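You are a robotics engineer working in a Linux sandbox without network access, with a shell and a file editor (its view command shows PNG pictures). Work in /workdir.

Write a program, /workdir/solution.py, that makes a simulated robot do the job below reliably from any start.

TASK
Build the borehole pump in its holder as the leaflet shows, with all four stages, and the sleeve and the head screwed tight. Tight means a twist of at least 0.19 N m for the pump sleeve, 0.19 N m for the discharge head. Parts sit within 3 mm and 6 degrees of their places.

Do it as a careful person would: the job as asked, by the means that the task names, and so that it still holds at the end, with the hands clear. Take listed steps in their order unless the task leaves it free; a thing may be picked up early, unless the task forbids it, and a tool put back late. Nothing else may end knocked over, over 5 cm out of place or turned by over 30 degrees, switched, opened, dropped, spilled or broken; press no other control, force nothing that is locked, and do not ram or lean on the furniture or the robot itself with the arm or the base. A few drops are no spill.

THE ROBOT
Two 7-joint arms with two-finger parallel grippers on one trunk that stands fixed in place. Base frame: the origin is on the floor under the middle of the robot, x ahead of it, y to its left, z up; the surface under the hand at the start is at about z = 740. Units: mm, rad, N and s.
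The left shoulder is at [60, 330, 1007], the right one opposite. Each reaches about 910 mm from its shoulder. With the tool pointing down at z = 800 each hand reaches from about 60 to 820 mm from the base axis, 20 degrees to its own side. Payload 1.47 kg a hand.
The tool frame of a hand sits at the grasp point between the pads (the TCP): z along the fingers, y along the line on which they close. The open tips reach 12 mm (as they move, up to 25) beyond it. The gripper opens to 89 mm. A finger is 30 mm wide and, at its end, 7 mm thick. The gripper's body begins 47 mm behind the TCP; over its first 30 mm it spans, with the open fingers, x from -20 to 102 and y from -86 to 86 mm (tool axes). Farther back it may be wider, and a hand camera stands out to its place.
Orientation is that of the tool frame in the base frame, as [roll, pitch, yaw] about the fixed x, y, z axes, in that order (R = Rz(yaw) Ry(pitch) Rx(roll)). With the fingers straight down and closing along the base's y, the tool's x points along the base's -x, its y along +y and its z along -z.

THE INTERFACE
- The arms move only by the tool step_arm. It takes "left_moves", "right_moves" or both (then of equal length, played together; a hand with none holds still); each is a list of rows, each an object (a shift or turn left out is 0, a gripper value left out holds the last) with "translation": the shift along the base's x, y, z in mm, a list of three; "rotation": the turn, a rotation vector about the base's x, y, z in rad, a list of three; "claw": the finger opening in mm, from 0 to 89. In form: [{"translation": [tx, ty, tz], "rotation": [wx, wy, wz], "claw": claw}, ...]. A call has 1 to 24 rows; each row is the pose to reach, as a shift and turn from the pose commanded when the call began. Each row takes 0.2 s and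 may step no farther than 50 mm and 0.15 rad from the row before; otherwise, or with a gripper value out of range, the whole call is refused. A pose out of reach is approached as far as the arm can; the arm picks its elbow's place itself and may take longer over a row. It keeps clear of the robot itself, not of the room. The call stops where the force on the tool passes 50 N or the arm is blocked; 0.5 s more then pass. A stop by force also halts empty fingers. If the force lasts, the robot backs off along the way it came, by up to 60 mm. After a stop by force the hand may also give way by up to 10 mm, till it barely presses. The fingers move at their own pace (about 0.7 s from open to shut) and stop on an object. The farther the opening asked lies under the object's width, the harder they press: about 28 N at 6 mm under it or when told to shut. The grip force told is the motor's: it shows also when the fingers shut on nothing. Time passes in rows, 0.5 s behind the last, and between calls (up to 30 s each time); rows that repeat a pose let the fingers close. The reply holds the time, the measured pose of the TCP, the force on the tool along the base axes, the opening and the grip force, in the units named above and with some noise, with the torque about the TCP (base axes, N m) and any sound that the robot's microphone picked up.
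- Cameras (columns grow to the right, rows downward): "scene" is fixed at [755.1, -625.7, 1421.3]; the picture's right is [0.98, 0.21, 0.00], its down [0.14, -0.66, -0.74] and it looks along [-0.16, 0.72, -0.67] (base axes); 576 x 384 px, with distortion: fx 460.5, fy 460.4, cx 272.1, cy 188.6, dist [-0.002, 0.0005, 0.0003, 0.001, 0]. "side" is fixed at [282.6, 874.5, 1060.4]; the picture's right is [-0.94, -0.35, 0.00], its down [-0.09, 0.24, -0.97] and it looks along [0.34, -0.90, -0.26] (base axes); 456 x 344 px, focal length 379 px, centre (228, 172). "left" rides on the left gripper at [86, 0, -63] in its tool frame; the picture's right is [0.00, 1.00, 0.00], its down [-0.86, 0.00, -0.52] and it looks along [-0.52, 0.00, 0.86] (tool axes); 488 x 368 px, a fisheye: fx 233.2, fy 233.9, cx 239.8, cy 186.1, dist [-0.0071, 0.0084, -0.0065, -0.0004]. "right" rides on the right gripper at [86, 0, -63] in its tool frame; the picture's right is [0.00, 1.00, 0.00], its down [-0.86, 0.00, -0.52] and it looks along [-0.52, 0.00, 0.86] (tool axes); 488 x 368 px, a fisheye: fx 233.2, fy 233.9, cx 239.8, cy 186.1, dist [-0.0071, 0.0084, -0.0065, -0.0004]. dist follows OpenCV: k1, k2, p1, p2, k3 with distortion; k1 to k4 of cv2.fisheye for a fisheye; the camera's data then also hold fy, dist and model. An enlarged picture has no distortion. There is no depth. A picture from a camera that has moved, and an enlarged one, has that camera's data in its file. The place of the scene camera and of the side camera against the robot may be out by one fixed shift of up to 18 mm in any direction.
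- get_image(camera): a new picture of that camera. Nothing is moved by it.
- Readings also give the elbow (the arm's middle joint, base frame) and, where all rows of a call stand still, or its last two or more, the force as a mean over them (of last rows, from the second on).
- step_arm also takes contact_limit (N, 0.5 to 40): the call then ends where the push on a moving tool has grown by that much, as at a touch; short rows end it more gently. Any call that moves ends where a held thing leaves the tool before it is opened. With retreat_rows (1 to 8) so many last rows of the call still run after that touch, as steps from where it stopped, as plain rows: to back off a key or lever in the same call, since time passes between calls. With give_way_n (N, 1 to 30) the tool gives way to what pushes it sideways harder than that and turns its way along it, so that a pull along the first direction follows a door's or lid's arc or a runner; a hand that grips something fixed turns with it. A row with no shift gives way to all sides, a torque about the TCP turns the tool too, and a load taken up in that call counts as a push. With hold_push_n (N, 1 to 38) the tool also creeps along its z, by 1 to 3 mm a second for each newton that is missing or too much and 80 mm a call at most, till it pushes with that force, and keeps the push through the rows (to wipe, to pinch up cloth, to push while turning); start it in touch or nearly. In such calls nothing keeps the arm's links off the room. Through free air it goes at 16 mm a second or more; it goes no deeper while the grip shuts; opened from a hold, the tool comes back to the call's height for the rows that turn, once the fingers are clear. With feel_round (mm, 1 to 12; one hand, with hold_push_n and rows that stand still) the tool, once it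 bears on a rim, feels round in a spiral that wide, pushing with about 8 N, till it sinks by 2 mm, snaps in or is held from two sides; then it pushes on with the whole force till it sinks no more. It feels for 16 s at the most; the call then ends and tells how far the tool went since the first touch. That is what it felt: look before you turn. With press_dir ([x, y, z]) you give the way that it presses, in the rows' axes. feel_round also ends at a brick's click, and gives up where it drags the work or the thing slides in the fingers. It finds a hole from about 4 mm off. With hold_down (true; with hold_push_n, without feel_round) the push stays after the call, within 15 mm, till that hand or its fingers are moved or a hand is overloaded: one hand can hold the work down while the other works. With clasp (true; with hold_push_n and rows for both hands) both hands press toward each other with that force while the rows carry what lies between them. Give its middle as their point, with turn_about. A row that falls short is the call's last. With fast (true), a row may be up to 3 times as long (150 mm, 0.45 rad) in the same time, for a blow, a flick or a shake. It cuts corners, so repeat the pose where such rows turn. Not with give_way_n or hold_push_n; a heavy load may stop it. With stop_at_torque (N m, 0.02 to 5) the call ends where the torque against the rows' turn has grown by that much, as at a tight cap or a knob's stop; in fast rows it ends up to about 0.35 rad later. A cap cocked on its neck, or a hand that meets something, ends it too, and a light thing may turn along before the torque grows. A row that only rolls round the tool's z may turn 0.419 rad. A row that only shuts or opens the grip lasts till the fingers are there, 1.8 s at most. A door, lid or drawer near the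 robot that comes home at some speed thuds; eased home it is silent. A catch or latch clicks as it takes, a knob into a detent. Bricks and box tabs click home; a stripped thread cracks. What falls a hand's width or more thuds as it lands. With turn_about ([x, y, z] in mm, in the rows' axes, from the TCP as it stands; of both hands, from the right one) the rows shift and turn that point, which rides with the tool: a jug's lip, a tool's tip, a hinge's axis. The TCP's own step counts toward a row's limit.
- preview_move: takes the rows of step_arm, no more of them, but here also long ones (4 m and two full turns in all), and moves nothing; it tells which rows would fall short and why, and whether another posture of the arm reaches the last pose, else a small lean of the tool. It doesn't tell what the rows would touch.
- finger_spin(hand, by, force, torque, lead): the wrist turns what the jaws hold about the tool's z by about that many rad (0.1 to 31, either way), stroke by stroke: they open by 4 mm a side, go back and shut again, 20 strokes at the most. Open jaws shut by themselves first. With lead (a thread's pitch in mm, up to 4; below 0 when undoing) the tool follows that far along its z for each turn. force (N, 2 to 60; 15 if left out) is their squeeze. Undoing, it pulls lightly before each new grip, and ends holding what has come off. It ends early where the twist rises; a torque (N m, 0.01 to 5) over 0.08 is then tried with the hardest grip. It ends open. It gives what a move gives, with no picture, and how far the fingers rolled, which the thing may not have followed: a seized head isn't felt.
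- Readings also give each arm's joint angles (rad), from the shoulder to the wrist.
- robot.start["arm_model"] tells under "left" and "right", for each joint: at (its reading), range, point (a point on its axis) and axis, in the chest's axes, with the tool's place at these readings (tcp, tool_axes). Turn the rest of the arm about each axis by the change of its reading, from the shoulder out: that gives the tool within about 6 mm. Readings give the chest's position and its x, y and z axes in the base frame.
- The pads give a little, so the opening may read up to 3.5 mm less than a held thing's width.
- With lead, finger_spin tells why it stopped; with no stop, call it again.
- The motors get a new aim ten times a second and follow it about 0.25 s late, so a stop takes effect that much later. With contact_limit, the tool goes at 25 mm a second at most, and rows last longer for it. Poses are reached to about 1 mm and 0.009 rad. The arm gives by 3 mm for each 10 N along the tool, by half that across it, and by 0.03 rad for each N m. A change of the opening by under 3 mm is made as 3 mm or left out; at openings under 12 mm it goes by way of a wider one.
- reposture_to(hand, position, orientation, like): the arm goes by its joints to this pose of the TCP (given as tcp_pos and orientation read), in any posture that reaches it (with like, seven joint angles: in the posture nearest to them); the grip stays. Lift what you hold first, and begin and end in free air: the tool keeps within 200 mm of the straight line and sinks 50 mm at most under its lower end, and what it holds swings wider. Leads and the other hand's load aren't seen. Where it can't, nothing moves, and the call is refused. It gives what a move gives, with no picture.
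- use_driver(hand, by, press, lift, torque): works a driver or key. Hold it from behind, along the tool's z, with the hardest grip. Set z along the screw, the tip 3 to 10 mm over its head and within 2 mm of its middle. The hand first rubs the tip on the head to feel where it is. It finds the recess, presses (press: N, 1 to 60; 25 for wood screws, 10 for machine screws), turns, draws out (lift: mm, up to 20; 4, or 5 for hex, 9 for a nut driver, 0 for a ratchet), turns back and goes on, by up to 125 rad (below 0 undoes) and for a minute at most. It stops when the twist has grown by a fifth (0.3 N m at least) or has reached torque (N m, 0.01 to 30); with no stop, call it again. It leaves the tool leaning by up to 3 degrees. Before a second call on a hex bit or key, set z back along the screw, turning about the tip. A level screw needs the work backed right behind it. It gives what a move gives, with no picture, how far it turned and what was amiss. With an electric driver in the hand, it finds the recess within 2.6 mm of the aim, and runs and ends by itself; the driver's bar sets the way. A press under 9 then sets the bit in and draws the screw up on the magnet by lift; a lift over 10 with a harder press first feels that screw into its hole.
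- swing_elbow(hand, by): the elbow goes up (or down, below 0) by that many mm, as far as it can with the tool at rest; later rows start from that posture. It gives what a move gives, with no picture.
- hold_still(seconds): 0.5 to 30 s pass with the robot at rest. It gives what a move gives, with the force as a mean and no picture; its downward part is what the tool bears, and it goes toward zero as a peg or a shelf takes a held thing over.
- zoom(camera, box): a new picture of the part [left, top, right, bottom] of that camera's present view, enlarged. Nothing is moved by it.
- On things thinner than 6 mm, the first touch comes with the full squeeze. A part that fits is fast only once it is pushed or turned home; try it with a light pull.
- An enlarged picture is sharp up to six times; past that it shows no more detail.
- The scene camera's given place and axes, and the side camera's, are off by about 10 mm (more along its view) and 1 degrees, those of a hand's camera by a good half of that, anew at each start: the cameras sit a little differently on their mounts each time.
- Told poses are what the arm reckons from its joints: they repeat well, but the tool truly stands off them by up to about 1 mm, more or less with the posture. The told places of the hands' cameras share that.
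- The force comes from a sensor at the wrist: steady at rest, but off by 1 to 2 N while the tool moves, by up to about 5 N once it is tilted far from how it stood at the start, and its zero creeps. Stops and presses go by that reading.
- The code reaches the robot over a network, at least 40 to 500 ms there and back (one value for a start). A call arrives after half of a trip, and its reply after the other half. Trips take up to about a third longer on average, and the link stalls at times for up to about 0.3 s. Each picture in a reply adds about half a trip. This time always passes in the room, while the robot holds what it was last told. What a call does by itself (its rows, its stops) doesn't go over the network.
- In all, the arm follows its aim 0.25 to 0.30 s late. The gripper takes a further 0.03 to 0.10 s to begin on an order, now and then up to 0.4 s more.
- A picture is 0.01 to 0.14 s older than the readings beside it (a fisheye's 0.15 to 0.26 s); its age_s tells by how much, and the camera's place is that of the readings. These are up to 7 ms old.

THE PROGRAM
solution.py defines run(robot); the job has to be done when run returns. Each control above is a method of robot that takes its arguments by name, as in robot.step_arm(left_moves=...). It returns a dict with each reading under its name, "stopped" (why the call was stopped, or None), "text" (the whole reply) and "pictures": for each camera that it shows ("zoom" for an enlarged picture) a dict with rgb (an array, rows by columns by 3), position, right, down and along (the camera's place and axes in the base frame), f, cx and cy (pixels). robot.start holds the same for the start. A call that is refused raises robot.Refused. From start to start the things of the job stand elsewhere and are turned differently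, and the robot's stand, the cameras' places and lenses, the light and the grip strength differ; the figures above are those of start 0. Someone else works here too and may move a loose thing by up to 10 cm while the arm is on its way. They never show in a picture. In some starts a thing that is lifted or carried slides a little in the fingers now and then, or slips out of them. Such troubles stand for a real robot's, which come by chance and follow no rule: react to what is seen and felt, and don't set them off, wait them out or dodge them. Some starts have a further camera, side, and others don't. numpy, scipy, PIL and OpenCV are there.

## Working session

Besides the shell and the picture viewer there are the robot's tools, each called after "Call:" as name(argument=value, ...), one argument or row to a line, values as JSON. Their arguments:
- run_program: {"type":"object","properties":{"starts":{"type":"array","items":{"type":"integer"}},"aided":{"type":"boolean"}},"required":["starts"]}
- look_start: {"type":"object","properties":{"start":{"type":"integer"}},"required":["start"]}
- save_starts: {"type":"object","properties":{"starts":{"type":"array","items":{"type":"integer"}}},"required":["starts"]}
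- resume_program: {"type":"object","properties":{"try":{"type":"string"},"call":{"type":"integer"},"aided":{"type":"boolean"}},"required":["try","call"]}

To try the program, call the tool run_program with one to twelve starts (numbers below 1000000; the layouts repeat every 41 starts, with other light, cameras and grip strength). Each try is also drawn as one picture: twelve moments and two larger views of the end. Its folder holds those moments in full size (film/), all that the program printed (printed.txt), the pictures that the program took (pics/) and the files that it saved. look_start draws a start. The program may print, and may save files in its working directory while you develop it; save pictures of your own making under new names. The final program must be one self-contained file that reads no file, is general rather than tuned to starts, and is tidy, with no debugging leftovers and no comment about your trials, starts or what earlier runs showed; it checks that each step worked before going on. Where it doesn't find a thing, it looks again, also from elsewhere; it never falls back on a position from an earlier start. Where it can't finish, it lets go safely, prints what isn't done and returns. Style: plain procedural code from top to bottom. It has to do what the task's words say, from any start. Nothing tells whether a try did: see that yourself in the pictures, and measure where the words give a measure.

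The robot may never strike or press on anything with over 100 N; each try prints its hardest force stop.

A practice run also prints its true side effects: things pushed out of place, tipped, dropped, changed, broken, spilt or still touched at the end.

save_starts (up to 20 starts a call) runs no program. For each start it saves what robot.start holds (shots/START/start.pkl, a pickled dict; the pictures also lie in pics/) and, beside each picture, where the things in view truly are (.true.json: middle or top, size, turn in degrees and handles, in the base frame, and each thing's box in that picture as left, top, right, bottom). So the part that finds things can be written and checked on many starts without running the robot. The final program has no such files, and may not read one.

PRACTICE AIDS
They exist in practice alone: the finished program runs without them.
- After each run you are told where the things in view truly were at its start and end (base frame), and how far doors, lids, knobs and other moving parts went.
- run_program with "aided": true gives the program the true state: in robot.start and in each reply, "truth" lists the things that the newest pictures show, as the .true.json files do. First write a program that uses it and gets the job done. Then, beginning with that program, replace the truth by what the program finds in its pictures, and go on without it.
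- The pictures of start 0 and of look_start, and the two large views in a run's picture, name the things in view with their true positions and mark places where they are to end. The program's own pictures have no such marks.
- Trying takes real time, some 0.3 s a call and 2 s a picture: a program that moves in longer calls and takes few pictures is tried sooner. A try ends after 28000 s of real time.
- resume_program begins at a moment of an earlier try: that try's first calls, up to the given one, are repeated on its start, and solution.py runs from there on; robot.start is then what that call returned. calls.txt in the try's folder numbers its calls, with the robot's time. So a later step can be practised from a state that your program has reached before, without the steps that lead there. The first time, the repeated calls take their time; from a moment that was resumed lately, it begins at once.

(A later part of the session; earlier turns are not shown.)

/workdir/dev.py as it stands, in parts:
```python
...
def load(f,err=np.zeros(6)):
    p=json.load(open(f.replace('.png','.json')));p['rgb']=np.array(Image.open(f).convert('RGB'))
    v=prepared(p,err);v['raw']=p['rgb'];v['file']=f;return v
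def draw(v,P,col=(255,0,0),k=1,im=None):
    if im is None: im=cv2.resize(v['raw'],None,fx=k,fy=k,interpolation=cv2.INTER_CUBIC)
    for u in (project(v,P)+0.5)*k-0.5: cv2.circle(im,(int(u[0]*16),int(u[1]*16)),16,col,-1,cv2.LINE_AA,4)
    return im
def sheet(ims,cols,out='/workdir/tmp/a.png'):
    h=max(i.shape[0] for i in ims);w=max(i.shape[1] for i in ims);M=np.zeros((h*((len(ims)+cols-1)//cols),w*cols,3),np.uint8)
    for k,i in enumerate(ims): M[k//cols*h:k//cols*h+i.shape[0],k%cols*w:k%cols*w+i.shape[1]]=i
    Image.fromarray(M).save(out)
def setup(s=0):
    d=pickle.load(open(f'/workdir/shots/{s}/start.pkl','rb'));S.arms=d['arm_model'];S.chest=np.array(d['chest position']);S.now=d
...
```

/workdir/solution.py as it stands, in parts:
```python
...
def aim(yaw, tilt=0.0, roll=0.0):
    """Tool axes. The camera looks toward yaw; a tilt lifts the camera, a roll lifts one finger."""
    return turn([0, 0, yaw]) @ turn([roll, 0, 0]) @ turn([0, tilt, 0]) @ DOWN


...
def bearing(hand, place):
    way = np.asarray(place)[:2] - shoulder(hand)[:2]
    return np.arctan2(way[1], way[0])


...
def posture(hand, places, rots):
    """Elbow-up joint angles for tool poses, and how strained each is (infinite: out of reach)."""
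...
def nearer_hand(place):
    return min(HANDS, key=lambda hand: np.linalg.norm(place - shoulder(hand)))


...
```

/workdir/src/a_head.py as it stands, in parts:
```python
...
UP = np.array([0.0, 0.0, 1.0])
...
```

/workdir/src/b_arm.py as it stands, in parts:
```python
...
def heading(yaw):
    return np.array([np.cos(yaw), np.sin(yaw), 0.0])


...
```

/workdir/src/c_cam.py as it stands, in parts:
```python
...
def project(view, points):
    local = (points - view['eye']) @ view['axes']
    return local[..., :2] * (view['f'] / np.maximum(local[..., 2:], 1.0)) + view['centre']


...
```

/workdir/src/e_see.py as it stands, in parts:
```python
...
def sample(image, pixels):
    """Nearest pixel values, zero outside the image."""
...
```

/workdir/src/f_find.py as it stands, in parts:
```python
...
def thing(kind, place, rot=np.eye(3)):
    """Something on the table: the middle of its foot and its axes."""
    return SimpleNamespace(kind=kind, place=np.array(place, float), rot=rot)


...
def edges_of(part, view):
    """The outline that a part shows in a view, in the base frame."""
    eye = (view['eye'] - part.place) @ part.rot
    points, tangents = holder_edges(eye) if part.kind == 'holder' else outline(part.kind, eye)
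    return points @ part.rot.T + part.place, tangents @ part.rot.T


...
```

Call:
run_program(
  starts=[82,86,91,95,101,102],
)

```text
start 82: the program ran to its end; ended at 70 s after 46 calls; force stops 0; side effects: none; picture: runs/029_start82/film.png
truly, at the start (base frame, mm): inlet body middle [701.0, 270.0, 813.0], turned 64.0 degrees; inlet screen middle [574.0, -56.0, 752.0], turned 141.0 degrees; stage impeller middle [376.0, 201.0, 749.0], turned 68.0 degrees; stage diffuser middle [437.0, -4.0, 750.0], turned 56.0 degrees; stage impeller middle [456.0, 169.0, 749.0], turned 44.0 degrees; stage diffuser middle [564.0, -151.0, 750.0], turned 159.0 degrees; stage impeller middle [542.0, 386.0, 749.0], turned -54.0 degrees; stage diffuser middle [438.0, -147.0, 750.0], turned -41.0 degrees; stage impeller middle [680.0, 414.0, 749.0], turned -106.0 degrees; stage diffuser middle [708.0, 6.0, 750.0], turned -106.0 degrees; bearing spider middle [547.0, 211.0, 748.0], turned 155.0 degrees; flanged shaft bush middle [645.0, -38.0, 752.0], turned -169.0 degrees; valve seat middle [686.0, -134.0, 749.0], turned 7.0 degrees; valve poppet middle [470.0, -245.0, 754.0], turned 154.0 degrees; pump sleeve middle [871.0, -116.0, 769.0], turned 19.0 degrees; discharge head middle [588.0, -287.0, 762.0], turned -83.0 degrees
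truly, at the end (base frame, mm): inlet body middle [701.0, 270.0, 813.0], turned 64.0 degrees; inlet screen middle [574.0, -56.0, 752.0], turned 141.0 degrees; stage impeller middle [376.0, 201.0, 749.0], turned 68.0 degrees; stage diffuser middle [437.0, -4.0, 750.0], turned 56.0 degrees; stage impeller middle [456.0, 169.0, 749.0], turned 44.0 degrees; stage diffuser middle [564.0, -151.0, 750.0], turned 159.0 degrees; stage impeller middle [542.0, 386.0, 749.0], turned -54.0 degrees; stage diffuser middle [438.0, -147.0, 750.0], turned -41.0 degrees; stage impeller middle [680.0, 414.0, 749.0], turned -106.0 degrees; stage diffuser middle [708.0, 6.0, 750.0], turned -106.0 degrees; bearing spider middle [547.0, 211.0, 748.0], turned 155.0 degrees; flanged shaft bush middle [645.0, -38.0, 752.0], turned -169.0 degrees; valve seat middle [686.0, -134.0, 749.0], turned 7.0 degrees; valve poppet middle [470.0, -245.0, 754.0], turned 154.0 degrees; pump sleeve middle [871.0, -116.0, 769.0], turned 19.0 degrees; discharge head middle [588.0, -287.0, 762.0], turned -83.0 degrees
35 mount right [ 6.25 -5.4  10.99 -1.25  0.77 -0.41] [571.18  77.77 740.  ] [0.94 0.84 0.74 0.93 0.91]
53 mount left [ 1.57  2.18 11.6  -1.63 -0.61  0.04] [568.62  80.   740.  ] [0.96 0.91 0.65 0.89 0.95]
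53 side 1 False
69 locate sleeve 0.86 [-1.8  1.8  0. ]
69 side -1 True

start 86: the program ran to its end; ended at 89 s after 47 calls; force stops 0; side effects: none; picture: runs/029_start86/film.png
truly, at the start (base frame, mm): inlet body middle [714.0, 321.0, 813.0], turned -107.0 degrees; inlet screen middle [766.0, 477.0, 752.0], turned 84.0 degrees; stage impeller middle [491.0, 75.0, 749.0], turned 27.0 degrees; stage diffuser middle [670.0, -186.0, 750.0], turned -20.0 degrees; stage impeller middle [790.0, 224.0, 749.0], turned -118.0 degrees; stage diffuser middle [587.0, 65.0, 750.0], turned -102.0 degrees; stage impeller middle [560.0, 147.0, 749.0], turned 11.0 degrees; stage diffuser middle [650.0, -316.0, 750.0], turned -3.0 degrees; stage impeller middle [609.0, 446.0, 749.0], turned 123.0 degrees; stage diffuser middle [733.0, -343.0, 750.0], turned -87.0 degrees; bearing spider middle [517.0, 283.0, 748.0], turned 81.0 degrees; flanged shaft bush middle [681.0, 162.0, 752.0], turned -136.0 degrees; valve seat middle [509.0, -221.0, 749.0], turned 101.0 degrees; valve poppet middle [780.0, -201.0, 754.0], turned -171.0 degrees; pump sleeve middle [857.0, -86.0, 769.0], turned -6.0 degrees; discharge head middle [787.0, 91.0, 762.0], turned 110.0 degrees
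truly, at the end (base frame, mm): inlet body middle [714.0, 321.0, 813.0], turned -107.0 degrees; inlet screen middle [766.0, 477.0, 752.0], turned 84.0 degrees; stage impeller middle [491.0, 75.0, 749.0], turned 27.0 degrees; stage diffuser middle [670.0, -186.0, 750.0], turned -20.0 degrees; stage impeller middle [790.0, 224.0, 749.0], turned -118.0 degrees; stage diffuser middle [587.0, 65.0, 750.0], turned -102.0 degrees; stage impeller middle [560.0, 147.0, 749.0], turned 11.0 degrees; stage diffuser middle [650.0, -316.0, 750.0], turned -3.0 degrees; stage impeller middle [609.0, 446.0, 749.0], turned 123.0 degrees; stage diffuser middle [733.0, -343.0, 750.0], turned -87.0 degrees; bearing spider middle [517.0, 283.0, 748.0], turned 81.0 degrees; flanged shaft bush middle [681.0, 162.0, 752.0], turned -136.0 degrees; valve seat middle [509.0, -221.0, 749.0], turned 101.0 degrees; valve poppet middle [780.0, -201.0, 754.0], turned -171.0 degrees; pump sleeve middle [857.0, -86.0, 769.0], turned -6.0 degrees; discharge head middle [787.0, 91.0, 762.0], turned 110.0 degrees
48 mount right [-0.28 -7.04  1.06 -1.26 -0.61 -1.2 ] [668.11  78.55 740.  ] [0.94 0.82 0.68 0.93 0.96]
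70 mount left [ 0.67  2.31 -3.79 -0.05  0.02  0.8 ] [670.29  80.64 740.  ] [0.96 0.83 0.88 0.86 0.93]
88 locate sleeve 0.79 [4.2 2.4 0. ]
88 side 1 True
88 side -1 False

start 91: the program ran to its end; ended at 84 s after 51 calls; force stops 0; side effects: none; picture: runs/029_start91/film.png
truly, at the start (base frame, mm): inlet body middle [668.0, 186.0, 813.0], turned 99.0 degrees; inlet screen middle [540.0, 311.0, 752.0], turned -167.0 degrees; stage impeller middle [464.0, 408.0, 749.0], turned -35.0 degrees; stage diffuser middle [400.0, -67.0, 750.0], turned -147.0 degrees; stage impeller middle [521.0, 221.0, 749.0], turned -174.0 degrees; stage diffuser middle [384.0, 46.0, 750.0], turned 86.0 degrees; stage impeller middle [472.0, 150.0, 749.0], turned 78.0 degrees; stage diffuser middle [627.0, -108.0, 750.0], turned -150.0 degrees; stage impeller middle [299.0, 247.0, 749.0], turned -37.0 degrees; stage diffuser middle [784.0, -168.0, 750.0], turned -130.0 degrees; bearing spider middle [603.0, 418.0, 748.0], turned 31.0 degrees; flanged shaft bush middle [683.0, 391.0, 752.0], turned -175.0 degrees; valve seat middle [354.0, -176.0, 749.0], turned 60.0 degrees; valve poppet middle [614.0, -264.0, 754.0], turned 15.0 degrees; pump sleeve middle [813.0, -35.0, 769.0], turned -97.0 degrees; discharge head middle [598.0, -16.0, 762.0], turned -44.0 degrees
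truly, at the end (base frame, mm): inlet body middle [668.0, 186.0, 813.0], turned 99.0 degrees; inlet screen middle [540.0, 311.0, 752.0], turned -167.0 degrees; stage impeller middle [464.0, 408.0, 749.0], turned -35.0 degrees; stage diffuser middle [400.0, -67.0, 750.0], turned -147.0 degrees; stage impeller middle [521.0, 221.0, 749.0], turned -174.0 degrees; stage diffuser middle [384.0, 46.0, 750.0], turned 86.0 degrees; stage impeller middle [472.0, 150.0, 749.0], turned 78.0 degrees; stage diffuser middle [627.0, -108.0, 750.0], turned -150.0 degrees; stage impeller middle [299.0, 247.0, 749.0], turned -37.0 degrees; stage diffuser middle [784.0, -168.0, 750.0], turned -130.0 degrees; bearing spider middle [603.0, 418.0, 748.0], turned 31.0 degrees; flanged shaft bush middle [683.0, 391.0, 752.0], turned -175.0 degrees; valve seat middle [354.0, -176.0, 749.0], turned 60.0 degrees; valve poppet middle [614.0, -264.0, 754.0], turned 15.0 degrees; pump sleeve middle [813.0, -35.0, 769.0], turned -97.0 degrees; discharge head middle [598.0, -16.0, 762.0], turned -44.0 degrees
39 mount right [-3.71  2.62 -6.09 -0.42  1.13 -0.37] [570.52  78.79 740.  ] [0.94 0.81 0.85 0.9  0.95]
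57 mount left [ -0.06   8.31 -10.71  -0.53   0.78   0.24] [569.76  80.68 740.  ] [0.95 0.81 0.86 0.88 0.94]
71 locate sleeve 0.43 [ 1.2 -6.   0. ]
71 side 1 True
83 locate sleeve 0.64 [ 3.  -1.2  0. ]
83 side -1 True

start 95: the program ran to its end; ended at 78 s after 47 calls; force stops 0; side effects: none; picture: runs/029_start95/film.png
truly, at the start (base frame, mm): inlet body middle [463.0, 131.0, 813.0], turned -80.0 degrees; inlet screen middle [371.0, 22.0, 752.0], turned 35.0 degrees; stage impeller middle [707.0, 360.0, 749.0], turned -110.0 degrees; stage diffuser middle [644.0, -137.0, 750.0], turned -10.0 degrees; stage impeller middle [597.0, 398.0, 749.0], turned -18.0 degrees; stage diffuser middle [786.0, -309.0, 750.0], turned 113.0 degrees; stage impeller middle [629.0, 83.0, 749.0], turned -30.0 degrees; stage diffuser middle [561.0, -244.0, 750.0], turned -115.0 degrees; stage impeller middle [666.0, 240.0, 749.0], turned 166.0 degrees; stage diffuser middle [506.0, -398.0, 750.0], turned -47.0 degrees; bearing spider middle [328.0, 170.0, 748.0], turned -108.0 degrees; flanged shaft bush middle [648.0, -75.0, 752.0], turned 15.0 degrees; valve seat middle [350.0, -310.0, 749.0], turned -162.0 degrees; valve poppet middle [503.0, -76.0, 754.0], turned 99.0 degrees; pump sleeve middle [439.0, -127.0, 769.0], turned -52.0 degrees; discharge head middle [734.0, -180.0, 762.0], turned 30.0 degrees
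truly, at the end (base frame, mm): inlet body middle [463.0, 131.0, 813.0], turned -80.0 degrees; inlet screen middle [371.0, 22.0, 752.0], turned 35.0 degrees; stage impeller middle [707.0, 360.0, 749.0], turned -110.0 degrees; stage diffuser middle [644.0, -137.0, 750.0], turned -10.0 degrees; stage impeller middle [597.0, 398.0, 749.0], turned -18.0 degrees; stage diffuser middle [786.0, -309.0, 750.0], turned 113.0 degrees; stage impeller middle [629.0, 83.0, 749.0], turned -30.0 degrees; stage diffuser middle [561.0, -244.0, 750.0], turned -115.0 degrees; stage impeller middle [666.0, 240.0, 749.0], turned 166.0 degrees; stage diffuser middle [506.0, -398.0, 750.0], turned -47.0 degrees; bearing spider middle [328.0, 170.0, 748.0], turned -108.0 degrees; flanged shaft bush middle [648.0, -75.0, 752.0], turned 15.0 degrees; valve seat middle [350.0, -310.0, 749.0], turned -162.0 degrees; valve poppet middle [503.0, -76.0, 754.0], turned 99.0 degrees; pump sleeve middle [439.0, -127.0, 769.0], turned -52.0 degrees; discharge head middle [734.0, -180.0, 762.0], turned 30.0 degrees
42 mount right [-6.58  1.3   0.81  0.21  1.01  0.39] [568.97 -20.11 740.  ] [0.93 0.85 0.9  0.93 0.97]
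59 mount left [-2.57  3.16 -7.77 -0.34  1.28  0.4 ] [570.5  -20.41 740.  ] [0.95 0.86 0.9  0.87 0.99]
77 locate sleeve 0.72 [-0.  -0.6  0. ]
77 side 1 True
77 side -1 False

start 101: the program ran to its end; ended at 71 s after 48 calls; force stops 0; side effects: none; picture: runs/029_start101/film.png
truly, at the start (base frame, mm): inlet body middle [334.0, 132.0, 813.0], turned 140.0 degrees; inlet screen middle [653.0, 262.0, 752.0], turned 153.0 degrees; stage impeller middle [557.0, 442.0, 749.0], turned 106.0 degrees; stage diffuser middle [732.0, 46.0, 750.0], turned -127.0 degrees; stage impeller middle [563.0, 216.0, 749.0], turned 127.0 degrees; stage diffuser middle [363.0, 33.0, 750.0], turned 36.0 degrees; stage impeller middle [462.0, 198.0, 749.0], turned 2.0 degrees; stage diffuser middle [797.0, -99.0, 750.0], turned 158.0 degrees; stage impeller middle [340.0, 313.0, 749.0], turned 111.0 degrees; stage diffuser middle [513.0, -205.0, 750.0], turned -138.0 degrees; bearing spider middle [721.0, 375.0, 748.0], turned -153.0 degrees; flanged shaft bush middle [622.0, 148.0, 752.0], turned -129.0 degrees; valve seat middle [626.0, -313.0, 749.0], turned -143.0 degrees; valve poppet middle [681.0, -191.0, 754.0], turned -35.0 degrees; pump sleeve middle [452.0, 30.0, 769.0], turned -164.0 degrees; discharge head middle [587.0, -47.0, 762.0], turned -165.0 degrees
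truly, at the end (base frame, mm): inlet body middle [334.0, 132.0, 813.0], turned 140.0 degrees; inlet screen middle [653.0, 262.0, 752.0], turned 153.0 degrees; stage impeller middle [557.0, 442.0, 749.0], turned 106.0 degrees; stage diffuser middle [732.0, 46.0, 750.0], turned -127.0 degrees; stage impeller middle [563.0, 216.0, 749.0], turned 127.0 degrees; stage diffuser middle [363.0, 33.0, 750.0], turned 36.0 degrees; stage impeller middle [462.0, 198.0, 749.0], turned 2.0 degrees; stage diffuser middle [797.0, -99.0, 750.0], turned 158.0 degrees; stage impeller middle [340.0, 313.0, 749.0], turned 111.0 degrees; stage diffuser middle [513.0, -205.0, 750.0], turned -138.0 degrees; bearing spider middle [721.0, 375.0, 748.0], turned -153.0 degrees; flanged shaft bush middle [622.0, 148.0, 752.0], turned -129.0 degrees; valve seat middle [626.0, -313.0, 749.0], turned -143.0 degrees; valve poppet middle [681.0, -191.0, 754.0], turned -35.0 degrees; pump sleeve middle [452.0, 30.0, 769.0], turned -164.0 degrees; discharge head middle [587.0, -47.0, 762.0], turned -165.0 degrees
37 mount right [-9.98 -2.6  13.   -0.    0.17 -0.23] [568.89  79.32 740.  ] [0.94 0.59 0.85 0.78 0.88]
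56 mount left [2.24 1.18 1.38 0.06 0.34 0.15] [569.92  79.68 740.  ] [0.95 0.88 0.89 0.88 0.85]
56 side 1 False
71 locate sleeve 0.59 [ 1.8 -1.2  0. ]
71 side -1 True

start 102: the program ran to its end; ended at 89 s after 52 calls; force stops 0; side effects: none; picture: runs/029_start102/film.png
truly, at the start (base frame, mm): inlet body middle [606.0, 345.0, 813.0], turned -56.0 degrees; inlet screen middle [687.0, 482.0, 752.0], turned -12.0 degrees; stage impeller middle [713.0, 332.0, 749.0], turned 24.0 degrees; stage diffuser middle [628.0, 27.0, 750.0], turned -5.0 degrees; stage impeller middle [443.0, 527.0, 749.0], turned -167.0 degrees; stage diffuser middle [498.0, 194.0, 750.0], turned -160.0 degrees; stage impeller middle [453.0, 420.0, 749.0], turned 70.0 degrees; stage diffuser middle [812.0, -28.0, 750.0], turned 2.0 degrees; stage impeller middle [421.0, 116.0, 749.0], turned 132.0 degrees; stage diffuser middle [510.0, -10.0, 750.0], turned -42.0 degrees; bearing spider middle [444.0, 281.0, 748.0], turned -69.0 degrees; flanged shaft bush middle [366.0, 216.0, 752.0], turned 122.0 degrees; valve seat middle [525.0, -90.0, 749.0], turned -85.0 degrees; valve poppet middle [708.0, -51.0, 754.0], turned 44.0 degrees; pump sleeve middle [753.0, 78.0, 769.0], turned 88.0 degrees; discharge head middle [672.0, 191.0, 762.0], turned 178.0 degrees
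truly, at the end (base frame, mm): inlet body middle [606.0, 345.0, 813.0], turned -56.0 degrees; inlet screen middle [687.0, 482.0, 752.0], turned -12.0 degrees; stage impeller middle [713.0, 332.0, 749.0], turned 24.0 degrees; stage diffuser middle [628.0, 27.0, 750.0], turned -5.0 degrees; stage impeller middle [443.0, 527.0, 749.0], turned -167.0 degrees; stage diffuser middle [498.0, 194.0, 750.0], turned -160.0 degrees; stage impeller middle [453.0, 420.0, 749.0], turned 70.0 degrees; stage diffuser middle [812.0, -28.0, 750.0], turned 2.0 degrees; stage impeller middle [421.0, 116.0, 749.0], turned 132.0 degrees; stage diffuser middle [510.0, -10.0, 750.0], turned -42.0 degrees; bearing spider middle [444.0, 281.0, 748.0], turned -69.0 degrees; flanged shaft bush middle [366.0, 216.0, 752.0], turned 122.0 degrees; valve seat middle [525.0, -90.0, 749.0], turned -85.0 degrees; valve poppet middle [708.0, -51.0, 754.0], turned 44.0 degrees; pump sleeve middle [753.0, 78.0, 769.0], turned 88.0 degrees; discharge head middle [672.0, 191.0, 762.0], turned 178.0 degrees
44 mount right [ -1.87   2.3  -10.51   0.04  -0.24   0.3 ] [570.31 179.39 740.  ] [0.92 0.82 0.82 0.95 0.89]
64 mount left [  3.39  -3.67 -11.86  -0.24   0.22   0.55] [570.31 180.04 740.  ] [0.96 0.85 0.88 0.86 0.9 ]
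77 locate sleeve 0.75 [-0.6  0.6  0. ]
77 side 1 True
88 locate sleeve 0.58 [-3.6 -0.6  0. ]
88 side -1 True
```

```bash
cd /workdir && cat > t10.py <<'E'
from dev import *
ims=[]
for f in sorted(glob.glob('runs/029*/label.pkl')):
    for v,p,R in pickle.load(open(f,'rb')):
        v['raw']=np.uint8(v['rgb']);s=thing('sleeve',p,R)
        ims.append(cv2.resize(draw(v,edges_of(s,v)[0]),None,fx=.75,fy=.75,interpolation=cv2.INTER_AREA))
sheet(ims,4)
E
python3 t10.py
```

```text
(no output)
```

View /workdir/tmp/a.png

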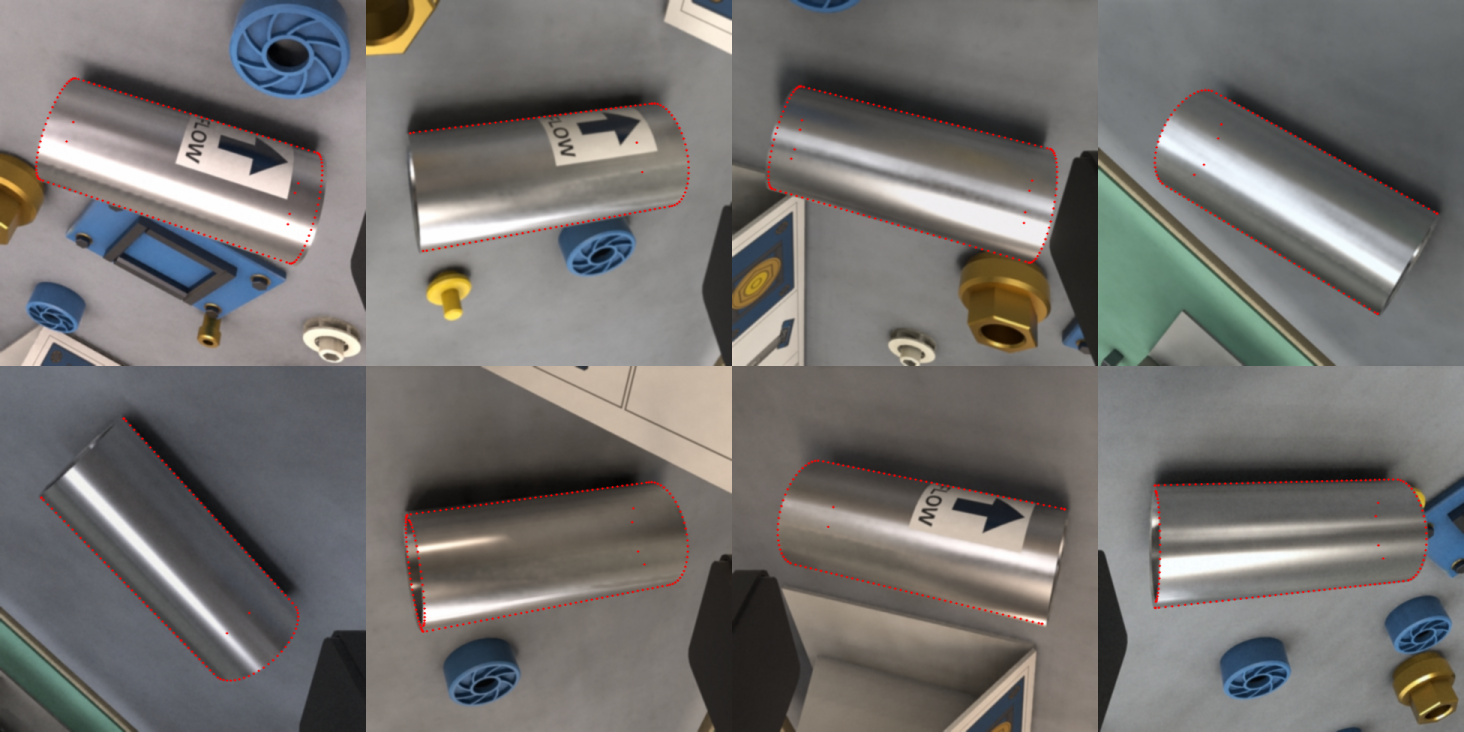

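```bash
cd /workdir && cat > t10.py <<'E'
from dev import *
def label_end(sleeve, view):
    eye = (view['eye'] - sleeve.place) @ sleeve.rot
    angles = np.arctan2(eye[1], eye[0]) + np.linspace(-1.15, 1.15, 24)
    skin = np.array([[29 * heading(angle) + z * UP for z in range(12, 125, 2)] for angle in angles])
    level = np.log(sample(view['rgb'], project(view, sleeve.place + skin @ sleeve.rot.T)).mean(2) + 20)
    steps = np.abs(np.diff(level, axis=1))
    marks=(steps>0.15)
    return steps[:, :24].mean(), steps[:, -24:].mean(), marks[:,:24].mean(), marks[:,-24:].mean()
for f in sorted(glob.glob('runs/029*/label.pkl')):
    for v,p,R in pickle.load(open(f,'rb')):
        print(f[9:16],np.array(label_end(thing('sleeve',p,R),v))*100)
E
python3 t10.py
```

```text
start10 [6.14 1.54 9.2  0.  ]
start10 [1.28 5.26 0.   8.68]
start10 [1.61 1.61 0.   0.  ]
start82 [1.17 1.02 0.   0.  ]
start86 [1.32 1.48 0.   0.  ]
start91 [1.51 1.28 0.   0.  ]
start91 [6.36 1.06 9.55 0.  ]
start95 [1.58 1.54 0.   0.  ]
```

```bash
cd /workdir && python3 - <<'E'
from dev import *
setup()
for x in (570,670):
  for y in (-20,30,80,130,180):
    p=np.array([x,y,0.]);h=nearer_hand(p+740*UP);o=[]
    for z in (880,905,950,990,1030):
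        j,s=posture(h,p+z*UP,aim(bearing(h,p)+np.pi));o.append((round(j[0,3],2),round(s[0],2)))
    print(x,y,h,np.array(o).ravel())
E
grep -n "finger_spin" runs/02[12]_start0/calls.txt | head; grep -n -i -A3 "twist at\|spin" runs/021_start0/printed.txt | head -40; sed -n 150,200p runs/021_start0/solution.py
```

```text
570 -20 right [1.61 0.   1.58 0.   1.5  0.   1.4  0.   1.29 0.  ]
570 30 left [1.64 0.   1.6  0.   1.53 0.   1.43 0.   1.32 0.  ]
570 80 left [1.76 0.   1.72 0.   1.65 0.   1.56 0.   1.46 0.  ]
570 130 left [1.85 0.   1.82 0.   1.75 0.   1.66 0.   1.56 0.  ]
570 180 left [1.92 0.   1.89 0.   1.82 0.   1.74 0.   1.64 0.  ]
670 -20 right [1.   0.   0.94 0.03 0.78 0.67 0.4   inf 0.28  inf]
670 30 left [1.05 0.   0.99 0.   0.85 0.42 0.59 1.46 0.24  inf]
670 80 left [1.22 0.   1.18 0.   1.07 0.   0.92 0.11 0.68 1.09]
670 130 left [1.34 0.   1.3  0.   1.21 0.   1.09 0.   0.92 0.11]
670 180 left [1.43 0.   1.39 0.   1.31 0.   1.2  0.   1.05 0.  ]
runs/021_start0/calls.txt:266:266 482.6 s finger_spin
runs/021_start0/calls.txt:268:268 526.8 s finger_spin
runs/021_start0/calls.txt:285:285 616.2 s finger_spin
runs/021_start0/calls.txt:287:287 637.1 s finger_spin
runs/022_start0/calls.txt:266:266 482.6 s finger_spin
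runs/022_start0/calls.txt:268:268 526.8 s finger_spin
runs/022_start0/calls.txt:285:285 616.2 s finger_spin
runs/022_start0/calls.txt:287:287 637.1 s finger_spin
11:spin t 616.2 p [569.7, 81.2, 942.5] o [-3.134, 0.016, -2.274] F [-0.2, -0.6, -0.2] M [0.08, -0.04, 0.0] w 70.8 0.0 stop None
12-['strokes: 7']
13-   T sleeve ([570.0, 80.0, 850.0], 139.0, 0, [782.0, 919.0])
14-   T head ([570.0, 80.0, 932.0], -55.0, 0, [910.0, 954.0])
15:spin t 637.1 p [569.9, 80.9, 942.4] o [3.138, -0.009, 0.696] F [-0.5, -0.5, -0.2] M [0.06, -0.06, 0.01] w 70.8 0.1 stop the twist at the wrist rose to the torque asked for
16:['strokes: 2', 'stopped: the twist at the wrist rose to the torque asked for']
17-   T sleeve ([570.0, 80.0, 850.0], 140.0, 0, [782.0, 919.0])
18-   T head ([570.0, 80.0, 932.0], -65.0, 0, [910.0, 954.0])
19-clock: 637.1
--
42:stopped: the twist at the wrist rose to the torque asked for
43:{'stopped': 'the twist at the wrist rose to the torque asked for', 'clock': 637.1, 'left_tcp_pos': [399.8, 430.0, 1029.0], 'left_orientation': [3.138, 0.0, -0.005], 'left_wrist_force': [-0.4, 0.4, 0.6], 'left_mean force': [-0.22, 0.28, 0.65], 'left_moment': [-0.06, -0.08, 0.0], 'left_grip_width': 59.6, 'left_gripper_force': 0.1, 'left_joint angles': [-0.009, -0.436, -0.232, 2.272, -0.098, 1.297, -0.197], 'left_elbow': [-18.1, 341.0, 1294.0], 'right_tcp_pos': [569.9, 80.9, 942.4], 'right_orientation': [3.138, -0.009, 0.696], 'right_wrist_force': [-0.5, -0.5, -0.2], 'right_mean force': [-0.46, -0.54, -0.25], 'right_moment': [0.06, -0.06, 0.01], 'right_grip_width': 70.8, 'right_gripper_force': 0.1, 'right_joint angles': [0.562, 0.691, 0.19, 1.143, -0.129, 1.309, 0.045], 'right_elbow': [245.9, -201.0, 1200.2], 'chest position': [0.0, 0.0, 1007.1], 'chest axes': [[1.0, 0.0, 0.0], [0.0, 1.0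, 0.0], [0.0, 0.0, 1.0]], 'fingers rolled': 0.017, 'strokes': 2, 'pictures': {}}
    return R@m['tcp']+t,R@np.transpose(m['tool_axes']),np.stack(A,1),np.stack(O,1)
def solve(h,P,R):
    P=np.reshape(P,(-1,3));R=np.reshape(R,(-1,3,3));s=1 if h=='left' else -1
    d=P-247*R[:,:,2]-SH[h];a=np.arctan2(d[:,1],d[:,0]);rel=(np.arctan2(-R[:,0,1],R[:,1,1])-a)%(2*np.pi)
    Q=np.tile([0,0.3,0,1.5,0,1.2,0],(len(P),1));Q[:,0]=-s*a;Q[:,6]=s*(rel-np.pi);free=[0,1,3,4,5,6]
    for i in range(25):
        p,r,A,O=chain(h,Q)
        e=np.hstack([(P-[0,0,1007.1]-p)/300,Rot.from_matrix(R@r.transpose(0,2,1)).as_rotvec()])
        J=np.concatenate([np.cross(A,p[:,None]-O)/300,A],2)[:,free]
        dq=np.linalg.solve(J@J.transpose(0,2,1)+0.002*np.eye(6),J@e[...,None])[...,0]
        Q[:,free]+=dq/np.maximum(1,np.abs(dq).max(1,keepdims=True)/0.4)
    return Q,np.linalg.norm(e,axis=1)*300
def fly(h,p,R,claw=None):
    Q,e=solve(h,p,R);t=S.r['clock']
    r=call('reposture_to',hand=h,position=list(map(float,p)),orientation=Rot.from_matrix(R).as_euler('xyz').tolist(),like=Q[0].tolist())
    print('fly',e.round(1),Q[0].round(2),S.r[h+'_joint angles'],(pose(h)[0]-p).round(1),Rot.from_matrix(pose(h)[1]@R.T).as_rotvec().round(3),round(S.r['clock']-t,1),extra(r)[1:])
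    if claw is not None: grip(h,claw)
def twist(h,a,tq):
    rows=[{'rotation':[0,0,-a*i/8]} for i in range(1,9)]
    y=pose(h)[1];q=call('step_arm',**{h+'_moves':rows},stop_at_torque=tq);show(h,'twist %.3f'%Rot.from_matrix(pose(h)[1]@y.T).as_rotvec()[2]);print(extra(q)[1:])
def run(robot):
    init(robot)
    r=np.radians;h='right';H=HH[h]
    grip(h,48,2);twist(h,0.4,0.3);call('get_image',camera=h);tshow('sleeve');tshow('body');grip(h,74,2)
    mv(h,[*H,1000],pose(h)[1])
    R=ori(r(200));z=740+11+tip(58);fly(h,[588,-287,1000],R);mv(h,[588,-287,z+40],R,claw=76);goto(h,[588,-287,z],R,contact_limit=8,hold=1);grip(h,48,2);show(h,'grip')
    off=R.T@(np.array([588,-287,740])-pose(h)[0])
    mv(h,[588,-287,1000],R);R=ori(r(220));fly(h,np.array([*H,970])-R@off,R);mv(h,np.array([*H,935])-R@off,R);zoom_at(h,[*H,925],50)
    lower(h,30,6);zoom_at(h,[*H,925],50);tshow('head')
    for i in range(5):
        q=call('finger_spin',hand=h,by=20,force=20,torque=0.3,lead=1.5);show(h,'spin');print(extra(q)[1:])
        call('get_image',camera=h);tshow('sleeve');tshow('head')
        if 'twist' in q['text'] : break
    print(q['text']);print({k:v for k,v in q.items() if k not in('text','truth')})
    zoom_at(h,[*H,925],50)
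```

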